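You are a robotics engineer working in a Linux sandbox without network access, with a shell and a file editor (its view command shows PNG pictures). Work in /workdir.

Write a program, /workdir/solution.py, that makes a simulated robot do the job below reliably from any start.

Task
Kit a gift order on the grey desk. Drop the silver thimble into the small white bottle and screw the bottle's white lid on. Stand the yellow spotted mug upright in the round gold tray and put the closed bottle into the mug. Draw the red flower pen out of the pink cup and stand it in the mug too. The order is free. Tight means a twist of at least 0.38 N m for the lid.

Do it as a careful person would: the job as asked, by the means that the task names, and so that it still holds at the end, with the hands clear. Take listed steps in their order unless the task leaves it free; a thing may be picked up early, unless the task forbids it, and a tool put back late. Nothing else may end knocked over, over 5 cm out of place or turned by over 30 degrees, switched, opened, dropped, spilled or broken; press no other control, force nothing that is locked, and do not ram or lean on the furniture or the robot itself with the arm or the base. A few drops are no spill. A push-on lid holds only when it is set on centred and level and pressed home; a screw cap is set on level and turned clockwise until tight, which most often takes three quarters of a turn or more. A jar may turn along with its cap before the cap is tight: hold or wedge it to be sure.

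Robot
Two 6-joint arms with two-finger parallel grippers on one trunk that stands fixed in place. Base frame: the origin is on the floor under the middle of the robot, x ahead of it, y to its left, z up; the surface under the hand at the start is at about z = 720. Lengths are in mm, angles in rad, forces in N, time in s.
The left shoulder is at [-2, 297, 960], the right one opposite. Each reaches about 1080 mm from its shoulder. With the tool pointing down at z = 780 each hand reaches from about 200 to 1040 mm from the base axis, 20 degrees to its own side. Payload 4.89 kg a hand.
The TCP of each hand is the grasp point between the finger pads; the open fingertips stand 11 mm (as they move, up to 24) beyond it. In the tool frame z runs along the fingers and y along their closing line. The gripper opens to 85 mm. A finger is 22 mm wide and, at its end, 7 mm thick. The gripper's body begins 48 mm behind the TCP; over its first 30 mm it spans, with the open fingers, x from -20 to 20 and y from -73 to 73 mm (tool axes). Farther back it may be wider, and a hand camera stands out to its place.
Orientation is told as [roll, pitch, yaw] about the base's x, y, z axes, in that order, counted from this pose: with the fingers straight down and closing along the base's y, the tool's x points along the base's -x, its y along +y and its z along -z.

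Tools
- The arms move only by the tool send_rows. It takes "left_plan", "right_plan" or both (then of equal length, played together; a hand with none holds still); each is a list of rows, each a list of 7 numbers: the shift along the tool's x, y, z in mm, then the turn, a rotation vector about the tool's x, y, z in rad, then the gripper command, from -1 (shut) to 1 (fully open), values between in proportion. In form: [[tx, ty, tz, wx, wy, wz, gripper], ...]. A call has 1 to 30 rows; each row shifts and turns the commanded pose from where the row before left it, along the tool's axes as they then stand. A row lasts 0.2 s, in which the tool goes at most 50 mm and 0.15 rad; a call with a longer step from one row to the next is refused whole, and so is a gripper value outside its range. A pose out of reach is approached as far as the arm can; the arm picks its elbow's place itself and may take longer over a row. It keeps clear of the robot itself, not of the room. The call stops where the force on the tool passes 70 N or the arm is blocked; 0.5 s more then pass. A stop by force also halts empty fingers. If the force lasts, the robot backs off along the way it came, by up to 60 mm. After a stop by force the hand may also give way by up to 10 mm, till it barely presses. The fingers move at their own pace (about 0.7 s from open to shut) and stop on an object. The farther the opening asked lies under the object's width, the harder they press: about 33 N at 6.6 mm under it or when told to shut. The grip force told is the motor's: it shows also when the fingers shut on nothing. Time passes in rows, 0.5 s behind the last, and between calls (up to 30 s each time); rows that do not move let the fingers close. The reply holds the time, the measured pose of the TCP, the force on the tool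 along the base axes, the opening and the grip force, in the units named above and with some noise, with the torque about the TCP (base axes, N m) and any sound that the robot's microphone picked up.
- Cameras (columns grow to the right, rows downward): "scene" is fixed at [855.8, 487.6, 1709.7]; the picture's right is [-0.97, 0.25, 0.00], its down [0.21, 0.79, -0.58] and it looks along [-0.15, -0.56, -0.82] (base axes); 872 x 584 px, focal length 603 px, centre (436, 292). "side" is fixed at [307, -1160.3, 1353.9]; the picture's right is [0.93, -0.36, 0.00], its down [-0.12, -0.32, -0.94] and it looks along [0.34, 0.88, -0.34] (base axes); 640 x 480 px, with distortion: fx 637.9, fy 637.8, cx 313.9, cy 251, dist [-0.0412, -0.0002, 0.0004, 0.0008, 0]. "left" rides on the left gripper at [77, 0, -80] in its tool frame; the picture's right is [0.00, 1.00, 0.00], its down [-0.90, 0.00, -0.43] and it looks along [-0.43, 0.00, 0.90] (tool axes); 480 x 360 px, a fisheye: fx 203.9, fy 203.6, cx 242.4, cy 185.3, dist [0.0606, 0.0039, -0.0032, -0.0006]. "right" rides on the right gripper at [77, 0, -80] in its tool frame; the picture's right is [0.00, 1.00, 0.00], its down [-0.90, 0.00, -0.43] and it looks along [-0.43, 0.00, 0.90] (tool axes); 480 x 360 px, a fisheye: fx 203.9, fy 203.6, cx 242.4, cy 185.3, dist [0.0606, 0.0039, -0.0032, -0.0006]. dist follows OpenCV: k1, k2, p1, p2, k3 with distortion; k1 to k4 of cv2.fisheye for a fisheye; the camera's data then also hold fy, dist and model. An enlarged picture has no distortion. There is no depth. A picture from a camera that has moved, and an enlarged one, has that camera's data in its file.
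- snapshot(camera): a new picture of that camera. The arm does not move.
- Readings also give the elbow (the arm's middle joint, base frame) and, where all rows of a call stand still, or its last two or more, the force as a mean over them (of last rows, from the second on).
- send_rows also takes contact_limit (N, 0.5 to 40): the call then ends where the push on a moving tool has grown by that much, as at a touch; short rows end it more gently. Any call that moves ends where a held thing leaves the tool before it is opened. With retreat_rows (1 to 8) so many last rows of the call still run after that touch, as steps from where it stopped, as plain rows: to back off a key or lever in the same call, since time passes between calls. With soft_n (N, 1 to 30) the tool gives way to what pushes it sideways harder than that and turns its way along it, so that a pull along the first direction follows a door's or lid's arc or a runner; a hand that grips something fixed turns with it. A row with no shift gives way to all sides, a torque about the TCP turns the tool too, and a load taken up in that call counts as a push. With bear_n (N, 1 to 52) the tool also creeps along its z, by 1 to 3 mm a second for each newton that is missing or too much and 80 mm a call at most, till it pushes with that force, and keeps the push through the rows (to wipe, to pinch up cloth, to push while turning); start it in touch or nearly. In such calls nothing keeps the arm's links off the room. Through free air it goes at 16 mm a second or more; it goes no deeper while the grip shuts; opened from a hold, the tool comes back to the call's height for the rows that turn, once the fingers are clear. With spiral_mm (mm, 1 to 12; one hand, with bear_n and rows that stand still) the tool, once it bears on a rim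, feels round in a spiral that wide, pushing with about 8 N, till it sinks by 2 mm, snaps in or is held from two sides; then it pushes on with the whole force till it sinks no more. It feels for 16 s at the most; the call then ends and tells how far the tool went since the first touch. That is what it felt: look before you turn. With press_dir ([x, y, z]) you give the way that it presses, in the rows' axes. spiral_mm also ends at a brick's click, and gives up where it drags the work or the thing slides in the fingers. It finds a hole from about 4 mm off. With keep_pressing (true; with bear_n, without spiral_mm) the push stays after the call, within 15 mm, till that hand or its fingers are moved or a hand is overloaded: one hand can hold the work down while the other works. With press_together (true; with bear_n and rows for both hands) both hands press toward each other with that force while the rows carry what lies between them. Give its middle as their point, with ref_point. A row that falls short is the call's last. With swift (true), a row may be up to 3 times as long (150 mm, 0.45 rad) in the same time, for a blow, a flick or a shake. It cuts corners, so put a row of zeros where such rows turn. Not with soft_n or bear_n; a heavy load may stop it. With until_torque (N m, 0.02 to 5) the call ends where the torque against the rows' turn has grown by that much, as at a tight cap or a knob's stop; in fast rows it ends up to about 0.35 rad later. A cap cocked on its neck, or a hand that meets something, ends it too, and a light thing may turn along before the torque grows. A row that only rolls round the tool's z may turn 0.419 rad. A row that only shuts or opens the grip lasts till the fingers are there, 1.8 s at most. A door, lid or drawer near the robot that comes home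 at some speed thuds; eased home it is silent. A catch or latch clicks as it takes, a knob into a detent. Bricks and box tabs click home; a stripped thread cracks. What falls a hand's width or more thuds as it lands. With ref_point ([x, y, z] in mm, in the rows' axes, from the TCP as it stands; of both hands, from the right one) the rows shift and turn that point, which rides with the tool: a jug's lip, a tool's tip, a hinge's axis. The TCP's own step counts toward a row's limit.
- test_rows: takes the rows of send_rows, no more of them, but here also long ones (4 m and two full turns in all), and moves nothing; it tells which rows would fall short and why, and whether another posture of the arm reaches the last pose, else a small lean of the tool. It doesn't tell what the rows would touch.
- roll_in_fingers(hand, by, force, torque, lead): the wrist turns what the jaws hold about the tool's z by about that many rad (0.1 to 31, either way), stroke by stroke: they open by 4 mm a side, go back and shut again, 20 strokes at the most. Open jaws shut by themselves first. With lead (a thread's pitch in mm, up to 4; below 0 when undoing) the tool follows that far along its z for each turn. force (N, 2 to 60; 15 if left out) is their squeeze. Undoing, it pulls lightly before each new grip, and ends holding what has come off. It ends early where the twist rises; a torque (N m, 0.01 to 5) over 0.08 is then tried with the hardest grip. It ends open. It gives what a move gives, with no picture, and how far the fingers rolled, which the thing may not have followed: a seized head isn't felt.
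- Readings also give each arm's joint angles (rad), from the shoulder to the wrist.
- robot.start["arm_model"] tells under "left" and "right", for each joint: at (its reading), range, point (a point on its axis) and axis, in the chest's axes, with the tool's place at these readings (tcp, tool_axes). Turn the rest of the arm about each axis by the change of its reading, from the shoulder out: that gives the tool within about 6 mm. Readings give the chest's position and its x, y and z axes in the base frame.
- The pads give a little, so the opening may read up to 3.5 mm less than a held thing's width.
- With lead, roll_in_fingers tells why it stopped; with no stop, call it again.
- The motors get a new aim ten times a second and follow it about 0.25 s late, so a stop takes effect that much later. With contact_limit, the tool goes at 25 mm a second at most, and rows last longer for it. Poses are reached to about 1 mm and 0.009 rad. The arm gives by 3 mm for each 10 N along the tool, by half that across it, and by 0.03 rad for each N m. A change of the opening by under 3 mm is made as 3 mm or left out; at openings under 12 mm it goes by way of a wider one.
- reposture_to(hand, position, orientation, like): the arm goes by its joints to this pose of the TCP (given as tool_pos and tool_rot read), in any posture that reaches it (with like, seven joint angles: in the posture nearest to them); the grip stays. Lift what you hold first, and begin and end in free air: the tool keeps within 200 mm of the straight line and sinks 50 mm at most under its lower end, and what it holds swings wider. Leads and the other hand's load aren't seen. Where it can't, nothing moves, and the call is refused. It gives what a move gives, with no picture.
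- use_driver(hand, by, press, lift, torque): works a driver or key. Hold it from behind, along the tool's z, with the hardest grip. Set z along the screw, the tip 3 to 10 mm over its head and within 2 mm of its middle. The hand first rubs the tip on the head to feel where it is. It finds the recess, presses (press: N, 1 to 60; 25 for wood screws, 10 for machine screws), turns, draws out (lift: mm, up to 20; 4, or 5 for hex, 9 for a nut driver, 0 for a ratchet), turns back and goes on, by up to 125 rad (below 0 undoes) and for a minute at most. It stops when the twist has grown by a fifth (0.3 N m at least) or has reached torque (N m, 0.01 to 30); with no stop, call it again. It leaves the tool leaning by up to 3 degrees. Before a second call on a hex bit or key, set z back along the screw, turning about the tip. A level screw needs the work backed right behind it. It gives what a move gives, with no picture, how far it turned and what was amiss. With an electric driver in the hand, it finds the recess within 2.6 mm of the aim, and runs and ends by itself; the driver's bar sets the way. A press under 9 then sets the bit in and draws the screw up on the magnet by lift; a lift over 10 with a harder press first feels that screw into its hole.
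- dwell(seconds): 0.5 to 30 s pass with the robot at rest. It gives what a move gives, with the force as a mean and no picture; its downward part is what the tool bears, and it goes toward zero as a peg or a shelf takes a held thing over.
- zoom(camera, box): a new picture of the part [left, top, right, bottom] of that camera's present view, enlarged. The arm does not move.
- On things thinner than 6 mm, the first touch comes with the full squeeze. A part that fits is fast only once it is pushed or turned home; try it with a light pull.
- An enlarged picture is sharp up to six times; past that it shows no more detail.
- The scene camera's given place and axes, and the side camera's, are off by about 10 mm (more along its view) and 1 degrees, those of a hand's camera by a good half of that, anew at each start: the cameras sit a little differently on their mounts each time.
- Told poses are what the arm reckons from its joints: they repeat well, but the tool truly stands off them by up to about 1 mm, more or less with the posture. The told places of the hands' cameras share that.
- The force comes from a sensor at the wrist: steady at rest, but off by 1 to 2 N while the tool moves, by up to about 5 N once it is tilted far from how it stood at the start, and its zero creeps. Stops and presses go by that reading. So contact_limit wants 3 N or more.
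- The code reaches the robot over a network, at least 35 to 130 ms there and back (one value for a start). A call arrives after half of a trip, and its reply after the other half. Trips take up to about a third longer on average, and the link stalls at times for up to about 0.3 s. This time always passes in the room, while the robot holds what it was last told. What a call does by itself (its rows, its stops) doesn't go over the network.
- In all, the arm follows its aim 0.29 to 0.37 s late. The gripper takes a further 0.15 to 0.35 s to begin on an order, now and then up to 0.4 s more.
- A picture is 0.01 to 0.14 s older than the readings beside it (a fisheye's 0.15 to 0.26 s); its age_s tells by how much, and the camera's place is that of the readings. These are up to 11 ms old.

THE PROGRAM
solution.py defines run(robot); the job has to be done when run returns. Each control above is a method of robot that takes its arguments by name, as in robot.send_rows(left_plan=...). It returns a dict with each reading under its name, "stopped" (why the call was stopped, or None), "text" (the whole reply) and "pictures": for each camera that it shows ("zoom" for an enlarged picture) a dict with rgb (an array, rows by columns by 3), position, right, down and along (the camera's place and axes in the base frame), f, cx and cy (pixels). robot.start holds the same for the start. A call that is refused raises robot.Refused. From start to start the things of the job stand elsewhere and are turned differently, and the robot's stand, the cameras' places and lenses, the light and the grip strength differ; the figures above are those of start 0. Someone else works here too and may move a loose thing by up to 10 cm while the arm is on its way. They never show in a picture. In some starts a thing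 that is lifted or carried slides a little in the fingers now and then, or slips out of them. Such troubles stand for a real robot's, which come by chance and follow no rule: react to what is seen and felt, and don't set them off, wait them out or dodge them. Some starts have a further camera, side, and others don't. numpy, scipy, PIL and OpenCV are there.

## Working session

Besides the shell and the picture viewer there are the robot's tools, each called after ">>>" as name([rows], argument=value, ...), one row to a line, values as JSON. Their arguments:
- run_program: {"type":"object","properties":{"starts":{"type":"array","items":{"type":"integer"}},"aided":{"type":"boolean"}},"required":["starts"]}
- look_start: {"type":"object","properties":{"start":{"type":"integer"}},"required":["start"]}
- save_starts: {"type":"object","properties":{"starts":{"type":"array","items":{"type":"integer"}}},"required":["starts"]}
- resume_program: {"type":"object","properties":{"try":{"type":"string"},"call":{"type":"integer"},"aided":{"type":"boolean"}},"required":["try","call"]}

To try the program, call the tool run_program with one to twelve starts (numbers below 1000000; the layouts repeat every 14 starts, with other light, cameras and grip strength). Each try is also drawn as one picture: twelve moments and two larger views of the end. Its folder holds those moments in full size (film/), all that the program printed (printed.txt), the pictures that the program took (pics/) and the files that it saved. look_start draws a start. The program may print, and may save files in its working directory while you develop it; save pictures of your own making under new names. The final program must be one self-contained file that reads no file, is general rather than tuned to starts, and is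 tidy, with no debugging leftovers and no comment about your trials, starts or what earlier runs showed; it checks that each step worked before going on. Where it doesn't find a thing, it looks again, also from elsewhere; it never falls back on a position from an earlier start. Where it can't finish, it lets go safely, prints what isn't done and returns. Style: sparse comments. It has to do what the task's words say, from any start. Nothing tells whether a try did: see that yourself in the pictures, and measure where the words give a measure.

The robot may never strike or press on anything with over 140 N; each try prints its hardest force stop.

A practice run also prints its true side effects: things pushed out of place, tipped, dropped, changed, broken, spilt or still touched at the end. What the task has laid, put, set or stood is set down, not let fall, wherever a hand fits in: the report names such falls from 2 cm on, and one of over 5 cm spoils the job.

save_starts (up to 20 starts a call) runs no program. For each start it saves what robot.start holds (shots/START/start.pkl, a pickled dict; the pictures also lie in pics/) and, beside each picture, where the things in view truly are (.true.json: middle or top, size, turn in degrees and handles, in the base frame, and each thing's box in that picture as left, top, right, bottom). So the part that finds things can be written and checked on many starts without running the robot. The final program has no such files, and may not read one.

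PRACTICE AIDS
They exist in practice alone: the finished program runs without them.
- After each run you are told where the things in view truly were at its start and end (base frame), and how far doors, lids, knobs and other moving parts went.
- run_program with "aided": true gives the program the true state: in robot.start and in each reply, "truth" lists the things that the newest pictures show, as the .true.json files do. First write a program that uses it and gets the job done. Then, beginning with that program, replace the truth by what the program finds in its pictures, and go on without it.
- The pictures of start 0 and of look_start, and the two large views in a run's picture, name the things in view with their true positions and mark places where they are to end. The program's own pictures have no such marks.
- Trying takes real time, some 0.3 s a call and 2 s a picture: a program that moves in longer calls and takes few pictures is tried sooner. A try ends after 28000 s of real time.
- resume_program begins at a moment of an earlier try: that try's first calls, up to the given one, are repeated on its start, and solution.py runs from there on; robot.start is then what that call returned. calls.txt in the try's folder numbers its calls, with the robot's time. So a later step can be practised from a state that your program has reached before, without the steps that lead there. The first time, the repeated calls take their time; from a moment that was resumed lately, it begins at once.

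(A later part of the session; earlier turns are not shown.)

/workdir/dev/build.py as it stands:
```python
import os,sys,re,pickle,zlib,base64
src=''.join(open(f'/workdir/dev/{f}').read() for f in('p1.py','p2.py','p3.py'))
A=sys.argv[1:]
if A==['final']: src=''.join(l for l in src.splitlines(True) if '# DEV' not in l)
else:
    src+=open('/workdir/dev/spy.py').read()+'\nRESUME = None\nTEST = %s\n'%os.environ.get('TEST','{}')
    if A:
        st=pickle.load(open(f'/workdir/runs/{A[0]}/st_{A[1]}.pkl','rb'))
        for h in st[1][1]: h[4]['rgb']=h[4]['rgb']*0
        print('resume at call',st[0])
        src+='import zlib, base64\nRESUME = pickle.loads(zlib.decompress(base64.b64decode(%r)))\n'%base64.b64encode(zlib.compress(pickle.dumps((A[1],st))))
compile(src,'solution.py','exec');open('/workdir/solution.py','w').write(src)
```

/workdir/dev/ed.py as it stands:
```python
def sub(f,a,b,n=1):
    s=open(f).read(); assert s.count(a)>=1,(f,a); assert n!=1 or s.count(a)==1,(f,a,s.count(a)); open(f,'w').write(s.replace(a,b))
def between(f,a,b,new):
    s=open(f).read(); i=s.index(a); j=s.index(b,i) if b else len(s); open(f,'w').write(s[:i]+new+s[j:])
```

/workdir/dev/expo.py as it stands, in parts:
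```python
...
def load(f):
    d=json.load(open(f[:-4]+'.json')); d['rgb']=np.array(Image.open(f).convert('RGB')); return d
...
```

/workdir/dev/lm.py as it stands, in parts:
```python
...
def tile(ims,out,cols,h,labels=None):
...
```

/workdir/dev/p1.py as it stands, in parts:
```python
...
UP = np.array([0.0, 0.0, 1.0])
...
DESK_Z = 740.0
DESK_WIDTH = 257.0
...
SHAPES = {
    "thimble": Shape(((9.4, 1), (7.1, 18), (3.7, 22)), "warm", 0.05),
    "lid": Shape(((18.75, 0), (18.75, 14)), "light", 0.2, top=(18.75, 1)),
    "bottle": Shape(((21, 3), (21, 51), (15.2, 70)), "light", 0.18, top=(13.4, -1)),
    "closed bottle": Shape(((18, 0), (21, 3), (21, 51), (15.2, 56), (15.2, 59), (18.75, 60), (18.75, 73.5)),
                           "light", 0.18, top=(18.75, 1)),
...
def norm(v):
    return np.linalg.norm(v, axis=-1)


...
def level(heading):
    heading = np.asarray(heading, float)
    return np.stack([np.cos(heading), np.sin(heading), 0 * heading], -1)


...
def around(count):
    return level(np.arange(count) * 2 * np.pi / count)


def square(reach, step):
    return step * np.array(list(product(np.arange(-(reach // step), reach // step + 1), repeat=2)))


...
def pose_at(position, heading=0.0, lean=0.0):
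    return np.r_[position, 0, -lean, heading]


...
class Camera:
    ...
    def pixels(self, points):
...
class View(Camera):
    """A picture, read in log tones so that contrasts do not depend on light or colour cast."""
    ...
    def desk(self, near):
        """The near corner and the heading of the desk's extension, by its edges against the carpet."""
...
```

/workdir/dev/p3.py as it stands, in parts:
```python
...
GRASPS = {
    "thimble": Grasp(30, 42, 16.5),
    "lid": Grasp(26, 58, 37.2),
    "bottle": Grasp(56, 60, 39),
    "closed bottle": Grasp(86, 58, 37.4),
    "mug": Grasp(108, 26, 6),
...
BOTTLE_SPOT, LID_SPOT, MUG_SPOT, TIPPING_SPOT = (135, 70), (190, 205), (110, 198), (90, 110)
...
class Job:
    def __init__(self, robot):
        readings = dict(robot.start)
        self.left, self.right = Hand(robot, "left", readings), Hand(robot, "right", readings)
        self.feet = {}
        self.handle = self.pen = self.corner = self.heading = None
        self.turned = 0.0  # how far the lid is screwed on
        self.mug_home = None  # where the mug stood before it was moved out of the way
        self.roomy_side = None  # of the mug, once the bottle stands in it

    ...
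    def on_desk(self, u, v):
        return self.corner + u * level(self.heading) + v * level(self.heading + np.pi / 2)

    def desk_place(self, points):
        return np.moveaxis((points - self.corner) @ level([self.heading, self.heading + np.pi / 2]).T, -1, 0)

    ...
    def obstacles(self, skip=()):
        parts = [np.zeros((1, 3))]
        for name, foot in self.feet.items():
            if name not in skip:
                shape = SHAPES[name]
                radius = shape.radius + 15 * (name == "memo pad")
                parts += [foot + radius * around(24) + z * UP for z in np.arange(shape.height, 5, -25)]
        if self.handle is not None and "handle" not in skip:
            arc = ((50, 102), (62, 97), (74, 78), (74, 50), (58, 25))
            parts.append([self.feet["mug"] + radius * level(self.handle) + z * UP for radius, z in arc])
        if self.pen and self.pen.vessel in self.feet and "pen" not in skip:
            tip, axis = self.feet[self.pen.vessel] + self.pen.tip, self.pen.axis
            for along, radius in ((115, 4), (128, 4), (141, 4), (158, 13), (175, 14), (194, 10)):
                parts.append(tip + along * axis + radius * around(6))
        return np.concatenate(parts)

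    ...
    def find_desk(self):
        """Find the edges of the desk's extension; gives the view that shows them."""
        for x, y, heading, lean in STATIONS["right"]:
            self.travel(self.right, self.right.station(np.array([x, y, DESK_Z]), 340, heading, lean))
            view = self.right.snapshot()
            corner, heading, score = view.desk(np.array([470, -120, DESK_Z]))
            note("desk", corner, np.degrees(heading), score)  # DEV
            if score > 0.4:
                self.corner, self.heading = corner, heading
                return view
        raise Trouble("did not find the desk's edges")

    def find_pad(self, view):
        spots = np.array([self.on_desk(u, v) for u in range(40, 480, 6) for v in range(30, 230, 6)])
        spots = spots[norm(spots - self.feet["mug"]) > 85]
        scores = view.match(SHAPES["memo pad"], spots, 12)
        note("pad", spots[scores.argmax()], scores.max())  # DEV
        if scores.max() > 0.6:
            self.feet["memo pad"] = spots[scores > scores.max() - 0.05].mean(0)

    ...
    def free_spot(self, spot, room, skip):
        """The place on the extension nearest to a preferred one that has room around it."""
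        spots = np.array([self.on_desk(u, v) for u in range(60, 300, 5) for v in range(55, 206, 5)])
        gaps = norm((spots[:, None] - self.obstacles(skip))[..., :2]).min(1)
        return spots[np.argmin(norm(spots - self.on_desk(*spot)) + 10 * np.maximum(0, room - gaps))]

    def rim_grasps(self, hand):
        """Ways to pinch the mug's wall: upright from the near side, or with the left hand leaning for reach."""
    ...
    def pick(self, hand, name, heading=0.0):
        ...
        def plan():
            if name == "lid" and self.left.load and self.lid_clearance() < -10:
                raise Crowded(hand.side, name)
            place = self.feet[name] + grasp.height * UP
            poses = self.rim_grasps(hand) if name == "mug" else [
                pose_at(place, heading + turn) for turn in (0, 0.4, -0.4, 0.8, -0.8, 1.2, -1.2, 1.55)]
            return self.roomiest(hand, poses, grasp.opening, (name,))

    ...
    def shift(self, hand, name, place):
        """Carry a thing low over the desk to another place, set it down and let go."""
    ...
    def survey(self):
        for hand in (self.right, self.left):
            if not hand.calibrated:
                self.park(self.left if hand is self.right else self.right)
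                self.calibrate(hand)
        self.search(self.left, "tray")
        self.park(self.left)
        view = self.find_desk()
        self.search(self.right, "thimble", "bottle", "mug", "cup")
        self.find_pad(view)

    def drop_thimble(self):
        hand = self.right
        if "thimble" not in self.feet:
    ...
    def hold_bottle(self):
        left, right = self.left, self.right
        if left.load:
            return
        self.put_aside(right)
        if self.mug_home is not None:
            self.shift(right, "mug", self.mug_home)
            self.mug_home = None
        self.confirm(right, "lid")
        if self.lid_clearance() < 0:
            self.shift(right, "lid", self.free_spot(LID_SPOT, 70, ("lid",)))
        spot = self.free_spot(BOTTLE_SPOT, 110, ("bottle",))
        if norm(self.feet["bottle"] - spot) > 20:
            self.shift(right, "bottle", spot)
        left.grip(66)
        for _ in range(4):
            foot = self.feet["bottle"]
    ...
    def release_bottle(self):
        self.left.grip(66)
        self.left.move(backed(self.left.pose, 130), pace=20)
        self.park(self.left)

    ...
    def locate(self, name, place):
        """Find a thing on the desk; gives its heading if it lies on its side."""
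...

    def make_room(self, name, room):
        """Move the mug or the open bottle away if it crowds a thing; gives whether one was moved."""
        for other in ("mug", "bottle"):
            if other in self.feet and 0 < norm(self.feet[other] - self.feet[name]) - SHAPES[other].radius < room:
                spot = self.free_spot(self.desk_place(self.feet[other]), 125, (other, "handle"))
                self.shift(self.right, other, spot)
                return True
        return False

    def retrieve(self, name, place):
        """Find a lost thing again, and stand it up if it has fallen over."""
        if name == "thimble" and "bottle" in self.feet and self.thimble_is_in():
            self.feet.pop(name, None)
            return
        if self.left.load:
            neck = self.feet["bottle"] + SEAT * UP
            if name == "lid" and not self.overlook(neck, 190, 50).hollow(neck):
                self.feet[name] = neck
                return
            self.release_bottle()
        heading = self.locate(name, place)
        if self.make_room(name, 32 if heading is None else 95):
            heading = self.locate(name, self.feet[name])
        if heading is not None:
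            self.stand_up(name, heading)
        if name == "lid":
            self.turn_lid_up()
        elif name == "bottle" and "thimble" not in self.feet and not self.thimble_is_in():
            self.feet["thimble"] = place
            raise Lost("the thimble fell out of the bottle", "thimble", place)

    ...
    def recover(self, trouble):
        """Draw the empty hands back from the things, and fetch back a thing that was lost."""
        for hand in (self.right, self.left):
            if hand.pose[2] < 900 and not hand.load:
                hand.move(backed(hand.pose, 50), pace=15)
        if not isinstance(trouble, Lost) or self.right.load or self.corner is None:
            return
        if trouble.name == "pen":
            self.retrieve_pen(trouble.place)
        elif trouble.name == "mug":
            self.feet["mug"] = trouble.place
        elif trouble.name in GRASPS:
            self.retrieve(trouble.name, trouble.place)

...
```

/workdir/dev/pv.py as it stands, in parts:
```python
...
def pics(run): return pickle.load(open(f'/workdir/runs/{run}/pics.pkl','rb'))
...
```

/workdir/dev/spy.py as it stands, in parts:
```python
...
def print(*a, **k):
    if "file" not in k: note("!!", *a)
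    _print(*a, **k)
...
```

```bash
cd /workdir/dev && cat > crowd2.py <<'EOF'
import json,glob,pickle,numpy as np
src=''.join(l for f in('p1.py','p2.py','p3.py') for l in open(f) if '# DEV' not in l); exec(src)
class R: pass
rng=np.random.default_rng(1)
r=R(); r.start=pickle.load(open('../shots/1000/start.pkl','rb')); job=Job(r); hand=job.right
job.heading=-np.pi/4; job.corner=np.array([707,-70,740.])-148*level(job.heading)-228*level(job.heading+np.pi/2)
def sq(c,yaw,z):
    g=square(38,2); return np.r_[c,z]+g@level([np.radians(yaw),np.radians(yaw+90)])
PAD=np.r_[sq([767,-342],-33,764),sq([764,-339],-45,752)]
g=GRASPS['thimble']; out=[]
coarse=(0,0.4,-0.4,0.8,-0.8,1.2,-1.2,1.55); fine=coarse+(0.2,-0.2,0.6,-0.6,1.0,-1.0,1.4,-1.4)
while len(out)<2500:
    job.feet={'mug':np.array([883.7,-246.7,740]),'memo pad':np.array([765,-341,740.])+np.r_[rng.normal(0,3,2),0],'cup':np.array([902,-463,740.])}
    job.handle=np.radians(rng.choice([-45,135,rng.uniform(0,360)]))
    b=job.on_desk(rng.uniform(180,300),rng.uniform(30,230)); p=job.on_desk(rng.uniform(280,400),rng.uniform(40,230))
    if norm((job.obstacles(('memo pad',))-b)[:,:2]).min()<36 or norm((PAD-b)[:,:2]).min()<36: continue
    job.feet['bottle']=b
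    if norm((job.obstacles(('memo pad',))-p)[:,:2]).min()<9.4+12 or norm((PAD-p)[:,:2]).min()<9.4+12 or norm(p-job.feet['mug'])<50 or norm(p-b)<30: continue
    row=[]
    for opening,turns,skip in((42,coarse,()),(42,fine,()),(32,fine,()),(42,coarse,('bottle',)),(42,fine,('bottle',)),(32,fine,('bottle',))):
        poses=np.array([pose_at(p+g.height*UP,t) for t in turns])
        o=job.obstacles(skip); o=np.r_[o,*[job.feet['memo pad']+rr*around(24)+24*UP for rr in(48,36)]]
        gaps=hand.gaps(poses,opening,o); firm=hand.gaps(poses,opening,job.obstacles(skip+('memo pad',)))
        k=np.argmax(np.minimum(gaps,14)-100*(firm<0)-0.3*np.arange(len(poses)))
        true=hand.gaps(poses,opening,PAD)
        row.append([gaps.max()<0,firm.max()<0,firm.max()>=0 and true[k]<0,np.minimum(true,firm).max()<0])
    out.append(row)
print('ring veto, firm veto, chosen hits pad, truly none'); print(np.mean(out,0).round(3))
EOF
python3 crowd2.py
```

```text
ring veto, firm veto, chosen hits pad, truly none
[[0.063 0.025 0.041 0.028]
 [0.042 0.015 0.038 0.018]
 [0.028 0.015 0.023 0.015]
 [0.046 0.019 0.038 0.019]
 [0.027 0.011 0.036 0.011]
 [0.018 0.011 0.021 0.011]]
```

```bash
cd /workdir/dev && python3 - <<'EOF'
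from ed import sub, between
sub('p3.py','''        if self.mug_home is not None:
            self.shift(right, "mug", self.mug_home)
            self.mug_home = None
''','''        # A mug that was moved to make room goes back, out of the left hand's way.
        if min(norm(self.feet[name] - self.mug_home) for name in ("mug", "lid", "bottle")) > 80:
            self.shift(right, "mug", self.mug_home)
''')
sub('p3.py','''        self.mug_home = None  # where the mug stood before it was moved out of the way
''','')
sub('p3.py','''        self.handle = self.pen = self.corner = self.heading = None''','''        self.handle = self.pen = self.corner = self.heading = self.mug_home = None''')
sub('p3.py','''        self.find_pad(view)

''','''        self.find_pad(view)
        self.mug_home = self.feet["mug"]

''')
sub('p3.py','''                radius = shape.radius + 15 * (name == "memo pad")
                parts += [foot + radius * around(24) + z * UP for z in np.arange(shape.height, 5, -25)]
''','''                radii = (57, 49, 41) if name == "memo pad" else (shape.radius,)
                parts += [foot + radius * around(24) + z * UP
                          for radius, z in product(radii, np.arange(shape.height, 5, -25))]
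''')
sub('p3.py','''            poses = self.rim_grasps(hand) if name == "mug" else [
                pose_at(place, heading + turn) for turn in (0, 0.4, -0.4, 0.8, -0.8, 1.2, -1.2, 1.55)]
''','''            turns = (0, 0.4, -0.4, 0.8, -0.8, 1.2, -1.2, 1.55, 0.2, -0.2, 0.6, -0.6, 1.0, -1.0, 1.4, -1.4)
            poses = self.rim_grasps(hand) if name == "mug" else [pose_at(place, heading + turn) for turn in turns]
''')
between('p3.py','    def make_room(','    def retrieve(','''    def make_room(self, name, room):
        """Move the open bottle or else the mug away if it crowds a thing; gives whether one was moved."""
        for other in ("bottle", "mug"):
            if other in self.feet and 0 < norm(self.feet[other] - self.feet[name]) - SHAPES[other].radius < room:
                wish = BOTTLE_SPOT if other == "bottle" else self.desk_place(self.feet[other])
                self.shift(self.right, other, self.free_spot(wish, 125, (other, "handle" * (other == "mug"))))
                return True
        return False

''')
sub('p3.py','''        """Draw the empty hands back from the things, and fetch back a thing that was lost."""''','''        """Draw the empty hands back from the things; make room at a crowded thing, or fetch back a lost one."""''')
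sub('p3.py','''        if not isinstance(trouble, Lost) or self.right.load or self.corner is None:
            return
        if trouble.name == "pen":
''','''        if not isinstance(trouble, (Lost, Crowded)) or self.right.load or self.mug_home is None:
            return
        if isinstance(trouble, Crowded):
            if self.left.load:
                self.release_bottle()
            elif trouble.name in self.feet:
                self.make_room(trouble.name, 85)
        elif trouble.name == "pen":
''')
EOF
grep -n "Lost(" p3.py | cut -c1-140
```

```text
139:        raise Lost(f"did not find the {missing[0]}", missing[0], self.feet.get(missing[0], middle))
210:            raise Lost(f"did not find the pen in the {vessel}", "pen", foot)
444:            raise Lost("the thimble is not in the bottle", "thimble", mouth)
709:        raise Lost(f"did not find the {name}", name, place)
740:            raise Lost("the thimble fell out of the bottle", "thimble", place)
800:                raise Lost("did not find the pen within reach on the desk", "pen", place)
811:            raise Lost("the views of the pen do not agree", "pen", place)
```

```bash
cd /workdir/dev && python3 - <<'EOF'
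from ed import sub, between
sub('p3.py','self.right.load or self.mug_home is None:','self.right.load or self.corner is None:')
sub('p3.py','''            elif trouble.name in self.feet:
                self.make_room''','''            if trouble.name in self.feet:
                self.make_room''')
sub('p3.py','(other, "handle" * (other == "mug"))','(other, "handle")')
sub('p3.py','''        if self.make_room(name, 32 if heading is None else 95):
            heading = self.locate(name, self.feet[name])
''','''        for _ in range(2):
            if self.make_room(name, 32 if heading is None else 95):
                heading = self.locate(name, self.feet[name])
''')
EOF
python3 build.py && cat dg.py
```

```text
import sys,re,glob,numpy as np
num=lambda s:[float(x) for x in re.findall(r'-?\d+\.?\d*',s)]
pat=sys.argv[2] if len(sys.argv)>2 else None
for d in sorted(glob.glob(f'/workdir/runs/{sys.argv[1]}*'),key=lambda d:num(d)[-2:]):
    print('==',d.split('/')[-1]);L=open(d+'/log.txt').read().splitlines();step=''
    for l in L:
        if 'STEP' in l: step=l.split()[-1]
        body=l.split(' ',2)[2].strip();show=False
        if pat: show=re.search(pat,l)
        elif 'kitted' in l or 'LOST lid' in l: show=False
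        elif re.search(r'!!|LOST|SLID|TEST|spiral|retrieve|lying|hollow|flower \d',l): show=True
        elif body.startswith('err'):
            e=num(body[body.index('['):body.index(']')]);show=(6 if 'pen' in body else 2.5)<np.linalg.norm(e)<30 and step!='survey'
        elif body.startswith('sight'):
            m=re.search(r'\(\(\[(.*?)\] ([\d.]+)',body);show=(not m) or (np.linalg.norm(num(m[1]))>6 and step!='survey') or float(m[2])<0.6
            show=show and not ('right lid' in body and not m)
        elif body.startswith('peek'):
            v=num(body);show=np.linalg.norm(v[4:7])>2.5 or v[7]<0.55
        elif body.startswith('stop'): show=not re.search('asked|as much as|sank',body)
        elif body.startswith('down'): show=min(abs(num(body)[2]),abs(num(body)[2]-3.5))>2.5
        if show: print(' ',step[:9],re.sub(r'\.00\b','',l)[:int(sys.argv[3]) if len(sys.argv)>3 else 170])
```

>>> run_program(starts=[45,51,1054,1063,1058,1050], aided=true)

```text
start 45: the program ran to its end; ended at 582 s after 350 calls; force stops 0; side effects: none; picture: runs/043_start45/film.png
truly, at the start (base frame, mm): thimble middle [558.0, -167.0, 751.0], turned 45.0 degrees; calcium bottle middle [776.0, -147.0, 775.0], turned 136.0 degrees; mug middle [833.0, -243.0, 795.0], turned 133.0 degrees; coin dish middle [905.0, 106.0, 752.0], turned -165.0 degrees; flower pen middle [874.0, -458.0, 830.0], turned -22.0 degrees; scanner lid middle [577.0, -637.0, 880.0], turned to -0.0 degrees (shut 0.0, open 65.0); printer ink door middle [456.0, -569.0, 813.0], turned to -0.0 degrees (shut 0.0, open 85.0); ink cartridge middle [488.0, -601.0, 804.0], turned -135.0 degrees; lid middle [707.0, -70.0, 747.0], turned -45.0 degrees; memo pad middle [767.0, -342.0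, 758.0], turned -33.0 degrees; printer middle [548.0, -661.0, 854.0], turned -135.0 degrees; memo pad middle [764.0, -339.0, 746.0], turned -45.0 degrees
truly, at the end (base frame, mm): thimble middle [902.0, 114.0, 765.0], turned 56.0 degrees; calcium bottle middle [905.0, 114.0, 785.0], turned 137.0 degrees; mug middle [894.0, 122.0, 801.0], turned 125.0 degrees; coin dish middle [905.0, 106.0, 752.0], turned -165.0 degrees; flower pen middle [917.0, 88.0, 838.0], turned 38.0 degrees; printer ink door middle [456.0, -569.0, 813.0], turned to -0.0 degrees (shut 0.0, open 85.0); scanner lid middle [577.0, -637.0, 880.0], turned to -0.0 degrees (shut 0.0, open 65.0); ink cartridge middle [488.0, -601.0, 804.0], turned -135.0 degrees; printer power key middle [374.0, -730.0, 872.0], slid to -0.0 (shut 0.0, open 2.0); printer middle [548.0, -661.0, 854.0], turned -135.0 degrees; printer copy key middle [398.0, -754.0, 872.0], slid to -0.0 (shut 0.0, open 2.0); memo pad middle [767.0, -342.0, 758.0], turned -33.0 degrees; memo pad middle [764.0, -339.0, 746.0], turned -45.0 degrees; printer scan key middle [423.0, -779.0, 872.0], slid to -0.0 (shut 0.0, open 2.0)
truly, parts that move: scanner lid turns from 0 (shut) to 65 (open) degrees: -0 at the start, -0 to -0 on the way, -0 at the end; printer ink door turns from 0 (shut) to 85 (open) degrees: -0 at the start, -0 to -0 on the way, -0 at the end; monitor power key slides from 0 (shut) to 2 (open) mm: -0 at the start, -0 to -0 on the way, -0 at the end; printer power key slides from 0 (shut) to 2 (open) mm: -0 at the start, -0 to -0 on the way, -0 at the end; printer copy key slides from 0 (shut) to 2 (open) mm: -0 at the start, -0 to -0 on the way, -0 at the end; printer scan key slides from 0 (shut) to 2 (open) mm: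 -0 at the start, -0 to -0 on the way, -0 at the end; top desk drawer slides from 0 (shut) to 336 (open) mm: 0 at the start, 0 to 0 on the way, 0 at the end; keyboard tray slides from 0 (shut) to 250 (open) mm: 0 at the start, 0 to 0 on the way, 0 at the end
The gift order is kitted.

start 51: the program ran to its end; ended at 555 s after 372 calls; force stops 0; side effects: none; picture: runs/043_start51/film.png
truly, at the start (base frame, mm): thimble middle [692.0, -307.0, 751.0], turned 67.0 degrees; calcium bottle middle [771.0, -210.0, 775.0], turned -136.0 degrees; mug middle [869.0, -292.0, 795.0], turned -40.0 degrees; coin dish middle [880.0, -25.0, 752.0], turned 92.0 degrees; flower pen middle [909.0, -494.0, 830.0], turned -22.0 degrees; scanner lid middle [612.0, -672.0, 880.0], turned to -0.0 degrees (shut 0.0, open 65.0); printer ink door middle [491.0, -604.0, 813.0], turned to -0.0 degrees (shut 0.0, open 85.0); ink cartridge middle [523.0, -636.0, 804.0], turned -135.0 degrees; memo pad middle [802.0, -378.0, 758.0], turned -33.0 degrees; memo pad middle [799.0, -375.0, 746.0], turned -45.0 degrees
truly, at the end (base frame, mm): thimble middle [877.0, -23.0, 765.0], turned 54.0 degrees; calcium bottle middle [881.0, -19.0, 785.0], turned -137.0 degrees; mug middle [894.0, -33.0, 801.0], turned -39.0 degrees; coin dish middle [880.0, -25.0, 752.0], turned 92.0 degrees; flower pen middle [901.0, -42.0, 839.0], turned 67.0 degrees; printer ink door middle [491.0, -604.0, 813.0], turned to -0.0 degrees (shut 0.0, open 85.0); ink cartridge middle [523.0, -636.0, 804.0], turned -135.0 degrees; scanner lid middle [612.0, -672.0, 880.0], turned to -0.0 degrees (shut 0.0, open 65.0); printer power key middle [409.0, -765.0, 872.0], slid to -0.0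 (shut 0.0, open 2.0); printer middle [583.0, -696.0, 854.0], turned -135.0 degrees; printer copy key middle [433.0, -790.0, 872.0], slid to -0.0 (shut 0.0, open 2.0); memo pad middle [802.0, -378.0, 758.0], turned -33.0 degrees
truly, parts that move: scanner lid turns from 0 (shut) to 65 (open) degrees: -0 at the start, -0 to -0 on the way, -0 at the end; printer ink door turns from 0 (shut) to 85 (open) degrees: -0 at the start, -0 to -0 on the way, -0 at the end; printer power key slides from 0 (shut) to 2 (open) mm: -0 at the start, -0 to -0 on the way, -0 at the end; printer copy key slides from 0 (shut) to 2 (open) mm: -0 at the start, -0 to -0 on the way, -0 at the end; monitor power key slides from 0 (shut) to 2 (open) mm: -0 at the start, -0 to -0 on the way, -0 at the end; top desk drawer slides from 0 (shut) to 336 (open) mm: 0 at the start, 0 to 0 on the way, 0 at the end; keyboard tray slides from 0 (shut) to 250 (open) mm: 0 at the start, 0 to 0 on the way, 0 at the end
The gift order is kitted.

start 1054: the program ran to its end; ended at 573 s after 350 calls; force stops 0; side effects: none; picture: runs/043_start1054/film.png
truly, at the start (base frame, mm): thimble middle [694.0, -143.0, 751.0], turned -46.0 degrees; calcium bottle middle [706.0, -270.0, 775.0], turned -143.0 degrees; mug middle [895.0, -258.0, 795.0], turned -45.0 degrees; coin dish middle [803.0, 44.0, 752.0], turned -160.0 degrees; flower pen middle [874.0, -458.0, 830.0], turned -22.0 degrees; scanner lid middle [577.0, -637.0, 880.0], turned to -0.0 degrees (shut 0.0, open 65.0); printer ink door middle [456.0, -569.0, 813.0], turned to -0.0 degrees (shut 0.0, open 85.0); ink cartridge middle [488.0, -601.0, 804.0], turned -135.0 degrees; printer power key middle [374.0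, -730.0, 872.0], slid to -0.0 (shut 0.0, open 2.0); printer middle [548.0, -661.0, 854.0], turned -135.0 degrees; printer copy key middle [398.0, -754.0, 872.0], slid to -0.0 (shut 0.0, open 2.0)
truly, at the end (base frame, mm): thimble middle [808.0, 53.0, 765.0], turned -42.0 degrees; calcium bottle middle [806.0, 48.0, 785.0], turned -159.0 degrees; mug middle [816.0, 34.0, 801.0], turned -44.0 degrees; coin dish middle [803.0, 44.0, 752.0], turned -160.0 degrees; flower pen middle [822.0, 23.0, 839.0], turned 71.0 degrees; printer ink door middle [456.0, -569.0, 813.0], turned to -0.0 degrees (shut 0.0, open 85.0); scanner lid middle [577.0, -637.0, 880.0], turned to -0.0 degrees (shut 0.0, open 65.0); ink cartridge middle [488.0, -601.0, 804.0], turned -135.0 degrees; printer power key middle [374.0, -730.0, 872.0], slid to -0.0 (shut 0.0, open 2.0); printer middle [548.0, -661.0, 854.0], turned -135.0 degrees; printer copy key middle [398.0, -754.0, 872.0], slid to -0.0 (shut 0.0, open 2.0); memo pad middle [767.0, -342.0, 758.0], turned -33.0 degrees; memo pad middle [764.0, -339.0, 746.0], turned -45.0 degrees; printer scan key middle [423.0, -779.0, 872.0], slid to -0.0 (shut 0.0, open 2.0)
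truly, parts that move: scanner lid turns from 0 (shut) to 65 (open) degrees: -0 at the start, -0 to -0 on the way, -0 at the end; printer ink door turns from 0 (shut) to 85 (open) degrees: -0 at the start, -0 to -0 on the way, -0 at the end; printer power key slides from 0 (shut) to 2 (open) mm: -0 at the start, -0 to -0 on the way, -0 at the end; printer copy key slides from 0 (shut) to 2 (open) mm: -0 at the start, -0 to -0 on the way, -0 at the end; monitor power key slides from 0 (shut) to 2 (open) mm: -0 at the start, -0 to -0 on the way, -0 at the end; printer scan key slides from 0 (shut) to 2 (open) mm: -0 at the start, -0 to -0 on the way, -0 at the end; top desk drawer slides from 0 (shut) to 336 (open) mm: 0 at the start, 0 to 0 on the way, 0 at the end; keyboard tray slides from 0 (shut) to 250 (open) mm: 0 at the start, 0 to 0 on the way, 0 at the end
The gift order is kitted.

start 1063: the program ran to its end; ended at 527 s after 340 calls; force stops 0; side effects: none; picture: runs/043_start1063/film.png
truly, at the start (base frame, mm): thimble middle [510.0, -196.0, 751.0], turned -18.0 degrees; calcium bottle middle [603.0, -316.0, 775.0], turned -32.0 degrees; mug middle [860.0, -294.0, 795.0], turned -45.0 degrees; coin dish middle [792.0, -31.0, 752.0], turned -88.0 degrees; flower pen middle [838.0, -494.0, 830.0], turned -22.0 degrees; scanner lid middle [542.0, -672.0, 880.0], turned to -0.0 degrees (shut 0.0, open 65.0); printer ink door middle [421.0, -604.0, 813.0], turned to -0.0 degrees (shut 0.0, open 85.0); ink cartridge middle [453.0, -636.0, 804.0], turned -135.0 degrees; printer middle [513.0, -696.0, 854.0], turned -135.0 degrees; printer power key middle [338.0, -765.0, 872.0], slid to -0.0 (shut 0.0, open 2.0); printer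 copy key middle [363.0, -790.0, 872.0], slid to -0.0 (shut 0.0, open 2.0); printer scan key middle [388.0, -814.0, 872.0], slid to -0.0 (shut 0.0, open 2.0); memo pad middle [731.0, -377.0, 758.0], turned -33.0 degrees; memo pad middle [728.0, -374.0, 746.0], turned -45.0 degrees
truly, at the end (base frame, mm): thimble middle [792.0, -26.0, 765.0], turned -9.0 degrees; calcium bottle middle [793.0, -25.0, 785.0], turned -23.0 degrees; mug middle [804.0, -41.0, 801.0], turned -44.0 degrees; coin dish middle [792.0, -31.0, 752.0], turned -88.0 degrees; flower pen middle [811.0, -48.0, 838.0], turned 61.0 degrees; printer ink door middle [421.0, -604.0, 813.0], turned to -0.0 degrees (shut 0.0, open 85.0); scanner lid middle [542.0, -672.0, 880.0], turned to -0.0 degrees (shut 0.0, open 65.0); ink cartridge middle [453.0, -636.0, 804.0], turned -135.0 degrees; memo pad middle [731.0, -377.0, 758.0], turned -33.0 degrees; memo pad middle [728.0, -374.0, 746.0], turned -45.0 degrees; printer middle [513.0, -696.0, 854.0], turned -135.0 degrees; printer power key middle [338.0, -765.0, 872.0], slid to -0.0 (shut 0.0, open 2.0)
truly, parts that move: scanner lid turns from 0 (shut) to 65 (open) degrees: -0 at the start, -0 to -0 on the way, -0 at the end; printer ink door turns from 0 (shut) to 85 (open) degrees: -0 at the start, -0 to -0 on the way, -0 at the end; printer power key slides from 0 (shut) to 2 (open) mm: -0 at the start, -0 to -0 on the way, -0 at the end; printer copy key slides from 0 (shut) to 2 (open) mm: -0 at the start, -0 to -0 on the way, -0 at the end; printer scan key slides from 0 (shut) to 2 (open) mm: -0 at the start, -0 to -0 on the way, -0 at the end; monitor power key slides from 0 (shut) to 2 (open) mm: -0 at the start, -0 to -0 on the way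, -0 at the end; keyboard tray slides from 0 (shut) to 250 (open) mm: 0 at the start, 0 to 0 on the way, 0 at the end; top desk drawer slides from 0 (shut) to 336 (open) mm: 0 at the start, 0 to 0 on the way, 0 at the end
The gift order is kitted.

start 1058: the program ran to its end; ended at 535 s after 340 calls; force stops 0; side effects: none; picture: runs/043_start1058/film.png
truly, at the start (base frame, mm): thimble middle [562.0, -165.0, 751.0], turned 91.0 degrees; calcium bottle middle [670.0, -273.0, 775.0], turned 85.0 degrees; mug middle [860.0, -294.0, 795.0], turned -45.0 degrees; coin dish middle [870.0, 31.0, 752.0], turned 138.0 degrees; flower pen middle [838.0, -494.0, 830.0], turned -22.0 degrees; scanner lid middle [542.0, -672.0, 880.0], turned to -0.0 degrees (shut 0.0, open 65.0); lid middle [672.0, -106.0, 747.0], turned -45.0 degrees; printer ink door middle [421.0, -604.0, 813.0], turned to -0.0 degrees (shut 0.0, open 85.0); printer middle [513.0, -696.0, 854.0], turned -135.0 degrees; printer power key middle [338.0, -765.0, 872.0], slid to -0.0 (shut 0.0, open 2.0); printer copy key middle [363.0, -790.0, 872.0], slid to -0.0 (shut 0.0, open 2.0)
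truly, at the end (base frame, mm): thimble middle [877.0, 35.0, 765.0], turned 87.0 degrees; calcium bottle middle [872.0, 38.0, 785.0], turned 82.0 degrees; mug middle [882.0, 23.0, 801.0], turned -47.0 degrees; coin dish middle [870.0, 31.0, 752.0], turned 138.0 degrees; flower pen middle [887.0, 11.0, 839.0], turned 71.0 degrees; printer ink door middle [421.0, -604.0, 813.0], turned to -0.0 degrees (shut 0.0, open 85.0); scanner lid middle [542.0, -672.0, 880.0], turned to -0.0 degrees (shut 0.0, open 65.0); ink cartridge middle [453.0, -636.0, 804.0], turned -135.0 degrees; memo pad middle [731.0, -377.0, 758.0], turned -33.0 degrees; memo pad middle [728.0, -374.0, 746.0], turned -45.0 degrees; printer middle [513.0, -696.0, 854.0], turned -135.0 degrees; printer power key middle [338.0, -765.0, 872.0], slid to -0.0 (shut 0.0, open 2.0)
truly, parts that move: scanner lid turns from 0 (shut) to 65 (open) degrees: -0 at the start, -0 to -0 on the way, -0 at the end; printer ink door turns from 0 (shut) to 85 (open) degrees: -0 at the start, -0 to -0 on the way, -0 at the end; printer power key slides from 0 (shut) to 2 (open) mm: -0 at the start, -0 to -0 on the way, -0 at the end; printer copy key slides from 0 (shut) to 2 (open) mm: -0 at the start, -0 to -0 on the way, -0 at the end; monitor power key slides from 0 (shut) to 2 (open) mm: -0 at the start, -0 to -0 on the way, -0 at the end; keyboard tray slides from 0 (shut) to 250 (open) mm: 0 at the start, 0 to 0 on the way, 0 at the end
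The gift order is kitted.

start 1050: the program ran to its end; ended at 559 s after 371 calls; force stops 0; side effects: none; picture: runs/043_start1050/film.png
truly, at the start (base frame, mm): thimble middle [581.0, -146.0, 751.0], turned -91.0 degrees; calcium bottle middle [672.0, -156.0, 775.0], turned 147.0 degrees; mug middle [931.0, -223.0, 795.0], turned -45.0 degrees; coin dish middle [988.0, 180.0, 752.0], turned 109.0 degrees; flower pen middle [909.0, -423.0, 830.0], turned -22.0 degrees; scanner lid middle [612.0, -602.0, 880.0], turned to -0.0 degrees (shut 0.0, open 65.0); printer ink door middle [491.0, -533.0, 813.0], turned to -0.0 degrees (shut 0.0, open 85.0); ink cartridge middle [523.0, -566.0, 804.0], turned -135.0 degrees; memo pad middle [802.0, -307.0, 758.0], turned -33.0 degrees; memo pad middle [799.0, -304.0, 746.0], turned -45.0 degrees; printer middle [583.0, -625.0, 854.0], turned -135.0 degrees; pen cup middle [938.0, -428.0, 795.0], turned -45.0 degrees; lid middle [742.0, -35.0, 747.0], turned -45.0 degrees
truly, at the end (base frame, mm): thimble middle [988.0, 182.0, 765.0], turned -91.0 degrees; calcium bottle middle [987.0, 185.0, 785.0], turned 149.0 degrees; mug middle [998.0, 170.0, 801.0], turned -47.0 degrees; coin dish middle [988.0, 180.0, 752.0], turned 110.0 degrees; flower pen middle [1004.0, 161.0, 839.0], turned 55.0 degrees; printer ink door middle [491.0, -533.0, 813.0], turned to -0.0 degrees (shut 0.0, open 85.0); scanner lid middle [612.0, -602.0, 880.0], turned to -0.0 degrees (shut 0.0, open 65.0); ink cartridge middle [523.0, -566.0, 804.0], turned -135.0 degrees; printer power key middle [409.0, -694.0, 872.0], slid to -0.0 (shut 0.0, open 2.0); printer copy key middle [433.0, -719.0, 872.0],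 slid to -0.0 (shut 0.0, open 2.0); printer middle [583.0, -625.0, 854.0], turned -135.0 degrees; printer scan key middle [458.0, -744.0, 872.0], slid to -0.0 (shut 0.0, open 2.0)
truly, parts that move: scanner lid turns from 0 (shut) to 65 (open) degrees: -0 at the start, -0 to -0 on the way, -0 at the end; printer ink door turns from 0 (shut) to 85 (open) degrees: -0 at the start, -0 to -0 on the way, -0 at the end; printer power key slides from 0 (shut) to 2 (open) mm: -0 at the start, -0 to -0 on the way, -0 at the end; printer copy key slides from 0 (shut) to 2 (open) mm: -0 at the start, -0 to -0 on the way, -0 at the end; printer scan key slides from 0 (shut) to 2 (open) mm: -0 at the start, -0 to -0 on the way, -0 at the end; monitor power key slides from 0 (shut) to 2 (open) mm: -0 at the start, -0 to -0 on the way, -0 at the end; top desk drawer slides from 0 (shut) to 336 (open) mm: 0 at the start, 0 to 0 on the way, 0 at the end; keyboard tray slides from 0 (shut) to 250 (open) mm: 0 at the start, 0 to 0 on the way, 0 at the end
The gift order is kitted.
```

```bash
cd /workdir/dev && python3 dg.py 043 "" 190; python3 dg.py 043 "filled|gauge pen|^\d+ t\d+ pen |fix |pad |desk |WASHED" 150
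```

```text
== 043_start45
  stage_mug 200 t337 sight right mug [844.0 -255.1 740.0] () 
  stage_mug 200 t337 LOST mug
  stand_pen 297 t501 sight left mug [664.2 -64.7 740.0] (([-0.12 -0.80 0] 0.58)) 
== 043_start51
  survey 72 t102 sight right thimble [760.3 -205.0 740.0] (([-3.6 -2.5 0.0] 0.31) ([2.3 9.8 0.0] 0.28)) 
  check_ord 368 t549    err mug [-2.3 1.0] tilt 0 z (746 856)
== 043_start1050
  survey 75 t104 sight right cup [541.5 -203.3 740.0] (([0.6 1.0 0.0] 0.29)) 
== 043_start1054
  seat_lid 102 t152 sight right lid [706.7 -71.3 740.0] (([0.4 1.2 0.0] 0.58) ([-5.7 2.0 0.0] 0.35)) 
  stand_pen 285 t474    err mug [0.6 -3.0] tilt 0 z (740 850)
  stand_pen 292 t482    err mug [0.9 -3.3] tilt 0 z (740 850)
  stand_pen 296 t492    err mug [0.7 -3.0] tilt 0 z (740 850)
== 043_start1058
  check_ord 336 t528    err mug [-2.6 0.5] tilt 0 z (746 856)
== 043_start1063
  seat_lid 110 t154 sight right lid [671.3 -106.3 740.0] (([-0.12 0.86 0] 0.49) ([23.2 7.3 0.0] 0.35)) 
== 043_start45
  survey 7 t10 sight right lid [704.6 -67.3 740.0] (([1.4 1.3 4.5] 1)) WASHED
  survey 26 t41 fix right [-4.5 3.0 3.8] [0.57 -0.09 -0.23] 0.60
  survey 50 t82 fix left [-0.6 -0.1 10.0] [0.10 -0.52 -0.32] 0.30
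  survey 65 t105 desk [446.5 -128.5 740.0] -45 0.54
  survey 69 t106 sight right bottle [776.0 -146.9 740.0] (([0.56 0.17 0] 1) ([0.52 0.21 0] 1)) WASHED
  survey 75 t112 pad [763.3 -343.5 740.0] 1
  drop_thim 99 t151 sight right bottle [776.4 -146.7 740.0] (([0.51 -0.08 0] 0.78)) WASHED
  drop_thim 109 t165 filled 1.55
  seat_lid 110 t165 sight right lid [706.8 -70.3 740.0] (([0.59 -0.31 0] 1) ([6.3 13.0 0.0] 0.26)) WASHED
  stand_bot 226 t381 sight right closed bottle [591.0 -174.9 740.0] (([0.31 -0 0] 1) ([0.39 0.03 0] 1)) WASHED
  stand_pen 265 t445 pen cup [20.8 18.7 5.0] [-0.39 -0.26 0.88] 0.43
  stand_pen 269 t451 pen cup [21.5 18.0 5.0] [-0.40 -0.26 0.88] 0.37
  stand_pen 285 t483 gauge pen [-3.1 0.0 -1.0] [0.02 -0.01 1] 0.72
  stand_pen 291 t489 gauge pen [-0.35 0 0] [0.19 0 0.98] 0.64
  stand_pen 296 t501 pen down [-0.78 0.59 -0.89]
  stand_pen 311 t522 pen mug [-16.8 -22.4 5.0] [0.36 -0 0.93] 0.56
== 043_start51
  survey 26 t38 fix right [1.1 6.9 0.9] [0.14 0.05 -0.55] 0.31
  survey 54 t80 fix left [-4.4 3.5 -2.7] [0 -0.69 -0.77] 0.50
  survey 68 t100 desk [481.0 -163.0 740.0] -45 0.70
  survey 81 t109 pad [793.5 -373.7 740.0] 1
  drop_thim 119 t161 filled 1.67
  stand_pen 273 t413 pen cup [20.4 19.1 5.0] [-0.39 -0.26 0.88] 0.44
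  stand_pen 277 t418 pen cup [20.7 18.8 5.0] [-0.39 -0.26 0.88] 0.37
  stand_pen 295 t451 gauge pen [-3.3 -0.0 -1.0] [0.03 0 1] 0.73
  stand_pen 304 t460 gauge pen [-0.19 -0 0] [0.19 -0 0.98] 0.66
  stand_pen 309 t471 pen down [0.70 0.24 -0.82]
  stand_pen 327 t494 pen mug [-16.7 -22.5 5.0] [0.38 0.04 0.92] 0.52
== 043_start1050
  survey 27 t38 fix right [5.7 0.2 12.8] [-0.54 0.05 0.51] 0.40
  survey 49 t74 fix left [2.4 0.0 -3.9] [0.06 -0.08 -0.63] 0.26
  survey 68 t100 desk [478.0 -93.0 740.0] -45 0.58
  survey 81 t109 pad [794.8 -308.0 740.0] 1
  drop_thim 110 t151 filled 1.59
  stand_pen 278 t421 pen cup [20.5 19.1 5.0] [-0.39 -0.26 0.88] 0.45
  stand_pen 283 t427 pen cup [20.4 19.2 5.0] [-0.39 -0.26 0.88] 0.38
  stand_pen 300 t458 gauge pen [-2.0 0.0 -1.0] [0.02 0 1] 0.73
  stand_pen 309 t468 gauge pen [-0.23 -0.01 -0.98] [0.19 0.01 0.98] 0.65
  stand_pen 314 t479 pen down [-0.1 0.1 -1.9]
  stand_pen 326 t494 pen mug [-15.9 -23.0 5.0] [0.36 0.01 0.93] 0.57
== 043_start1054
  survey 31 t48 fix right [1.1 -1.5 -5.6] [-0.06 -0.12 -0.20] 0.62
  survey 53 t86 fix left [4.0 5.4 -7.9] [-0.63 0.29 0.01] 0.70
  survey 64 t103 desk [446.0 -128.5 740.0] -45 0.57
  survey 75 t112 pad [758.5 -339.2 740.0] 1
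  drop_thim 101 t152 filled 1.60
  stand_pen 261 t433 pen cup [20.2 19.4 5.0] [-0.39 -0.26 0.88] 0.44
  stand_pen 266 t439 pen cup [20.0 19.6 5.0] [-0.39 -0.26 0.88] 0.37
  stand_pen 284 t474 gauge pen [-3.4 -0.0 0.0] [0.02 0 1] 0.68
  stand_pen 291 t482 gauge pen [0.09 0 0] [0.19 -0.02 0.98] 0.62
  stand_pen 295 t492 pen down [-1.5 0.6 0.2]
  stand_pen 310 t513 pen mug [-18.7 -20.8 5.0] [0.38 -0 0.93] 0.50
== 043_start1058
  survey 27 t40 fix right [-3.8 2.3 8.4] [-0.29 0.16 0.23] 0.83
  survey 50 t78 fix left [-3.8 5.5 1.6] [-0.87 0.44 -0.08] 0.20
  survey 64 t99 desk [411.5 -162.5 740.0] -45 0.44
  survey 73 t104 pad [724.0 -373.2 740.0] 1
  drop_thim 101 t146 filled 1.61
  stand_pen 248 t396 pen cup [20.3 19.3 5.0] [-0.39 -0.27 0.88] 0.44
  stand_pen 256 t406 pen cup [20.0 19.6 5.0] [-0.39 -0.26 0.88] 0.37
  stand_pen 269 t433 gauge pen [-2.6 0.0 -1.0] [0.01 -0.01 1] 0.73
  stand_pen 277 t442 gauge pen [0.29 0.02 -0.98] [0.19 -0.02 0.98] 0.65
  stand_pen 283 t454 pen down [1.4 -0.2 -1.6]
  stand_pen 296 t472 pen mug [-15.5 -23.3 5.0] [0.35 -0 0.94] 0.51
== 043_start1063
  survey 30 t44 fix right [-0.5 3.6 18.9] [0.0 0.2 1.1] 0.71
  survey 52 t79 fix left [-0.4 -6.6 2.8] [0.53 -0.25 -0.02] 0.71
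  survey 68 t102 desk [411.5 -162.5 740.0] -45 0.41
  survey 80 t112 pad [728.3 -377.5 740.0] 1
  drop_thim 109 t154 filled 1.64
  stand_pen 258 t405 pen cup [20.6 19.0 5.0] [-0.39 -0.26 0.88] 0.46
  stand_pen 263 t411 pen cup [20.4 19.2 5.0] [-0.39 -0.26 0.88] 0.39
  stand_pen 277 t439 gauge pen [-4.0 0.0 0.0] [0.01 0 1] 0.74
  stand_pen 285 t447 gauge pen [-0.04 0 -0.98] [0.19 -0 0.98] 0.68
  stand_pen 290 t458 pen down [-2.0 0.4 2.3]
  stand_pen 301 t473 pen mug [-19.9 -19.7 5.0] [0.40 0.02 0.92] 0.49
```

```bash
cd /workdir/dev && grep -h " desk " ../runs/03[5]*/log.txt ../runs/02[2-4]*/log.txt | awk '{print $4,$5,$7,$8}' | sort | tr '\n' ';'; cat > deskv.py <<'EOF'
import pickle,sys,lm
exec(''.join(l for l in open('/workdir/dev/p1.py') if '# DEV' not in l))
ims=[]
for r in sys.argv[1:]:
    pics,(d,H)=pickle.load(open(f'../runs/{r}/pics.pkl','rb'))
    p=[x for x in pics if x[1]=='right'][0][2]; v=View(p,H[1][0]); c,h,s=v.desk(np.array([470,-120,DESK_Z])); print(r,c,h,s)
    im=cv2.resize(p['rgb'],None,fx=2,fy=2,interpolation=cv2.INTER_CUBIC); fr=level([h,h+np.pi/2])
    E=([(0, v) for v in np.linspace(15, DESK_WIDTH - 15, 12)] + [(u, 0) for u in np.linspace(15, 125, 9)] + [(u, DESK_WIDTH) for u in np.linspace(10, 60, 4)])
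    for x,y in zip(*v.pixels(c+np.array(E)@fr)): cv2.circle(im,(int(2*x),int(2*y)),2,(0,255,0),-1)
    ims.append(im[:400,200:800])
lm.tile(ims,'/tmp/t.png',2,400)
EOF
python3 deskv.py 043_start1063 043_start1058 043_start45 043_start51
```

```text
[409.0 -157.5 -46.72 0.46;[409.0 -160.0 -45.57 0.44;[411.5 -160.0 -45.57 0.43;[411.5 -160.5 -45.00 0.40;[446.0 -128.0 -45.00 0.61;[446.5 -125.5 -46.15 0.66;[446.5 -126.0 -45.00 0.56;[446.5 -126.0 -45.00 0.57;[446.5 -126.0 -45.00 0.59;[446.5 -128.5 -44.43 0.60;[446.5 -128.5 -45.00 0.58;[446.5 -128.5 -45.00 0.58;[446.5 -128.5 -45.00 0.58;[446.5 -128.5 -45.00 0.60;[449.0 -128.5 -44.43 0.57;[449.0 -128.5 -44.43 0.59;[478.0 -165.0 -45.00 0.69;[480.5 -162.5 -45.00 0.67;[481.0 -163.0 -45.00 0.78;[481.0 -163.0 -45.00 0.78;[481.0 -91.0 -45.00 0.61;[481.0 -93.5 -44.43 0.64;[481.0 -93.5 -45.00 0.72;[515.5 -128.0 -45.00 0.69;[515.5 -128.0 -45.00 0.72;[515.5 -128.0 -45.00 0.76;[515.5 -128.0 -45.00 0.76;043_start1063 [ 411.5 -162.5  740. ] -0.7853981633974483 0.40955675
043_start1058 [ 411.5 -162.5  740. ] -0.7853981633974483 0.44353038
043_start45 [ 446.5 -128.5  740. ] -0.7853981633974483 0.5435008
043_start51 [ 481. -163.  740.] -0.7853981633974483 0.6973321
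```

View /tmp/t.png

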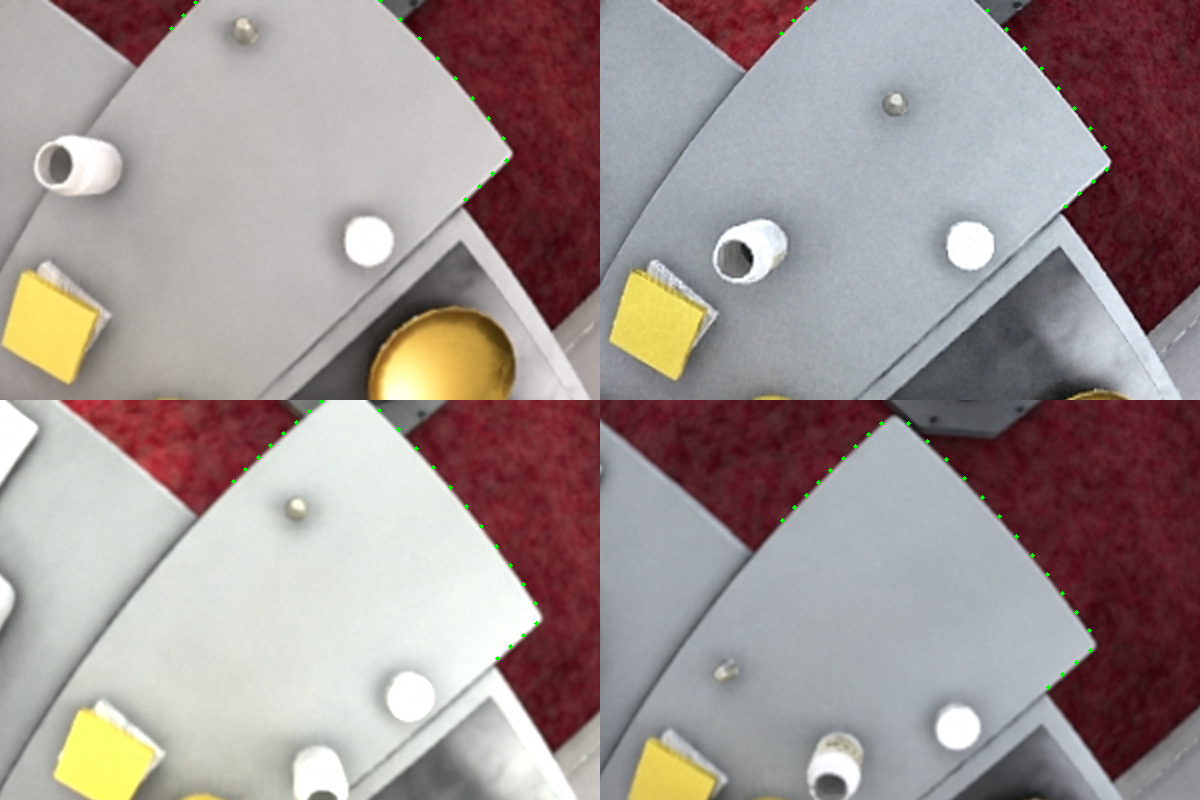

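```bash
cd /workdir/dev && python3 - <<'EOF'
from ed import sub
sub('p3.py','''            if score > 0.4:
                self.corner''','''            if score > 0.33:
                self.corner''')
EOF
python3 build.py 043_start51 drop_thimble; sed -n 84,97p ../runs/036_start51/calls.txt
```

```text
resume at call 81
84 115.7 s send_rows
85 117.0 s send_rows
86 118.2 s send_rows
87 118.3 s zoom
88 119.6 s send_rows
89 122.3 s send_rows
90 124.3 s send_rows
91 125.7 s send_rows
92 127.6 s send_rows
93 128.4 s send_rows
94 129.7 s send_rows
95 130.9 s send_rows
96 131.0 s zoom
97 133.1 s send_rows
```

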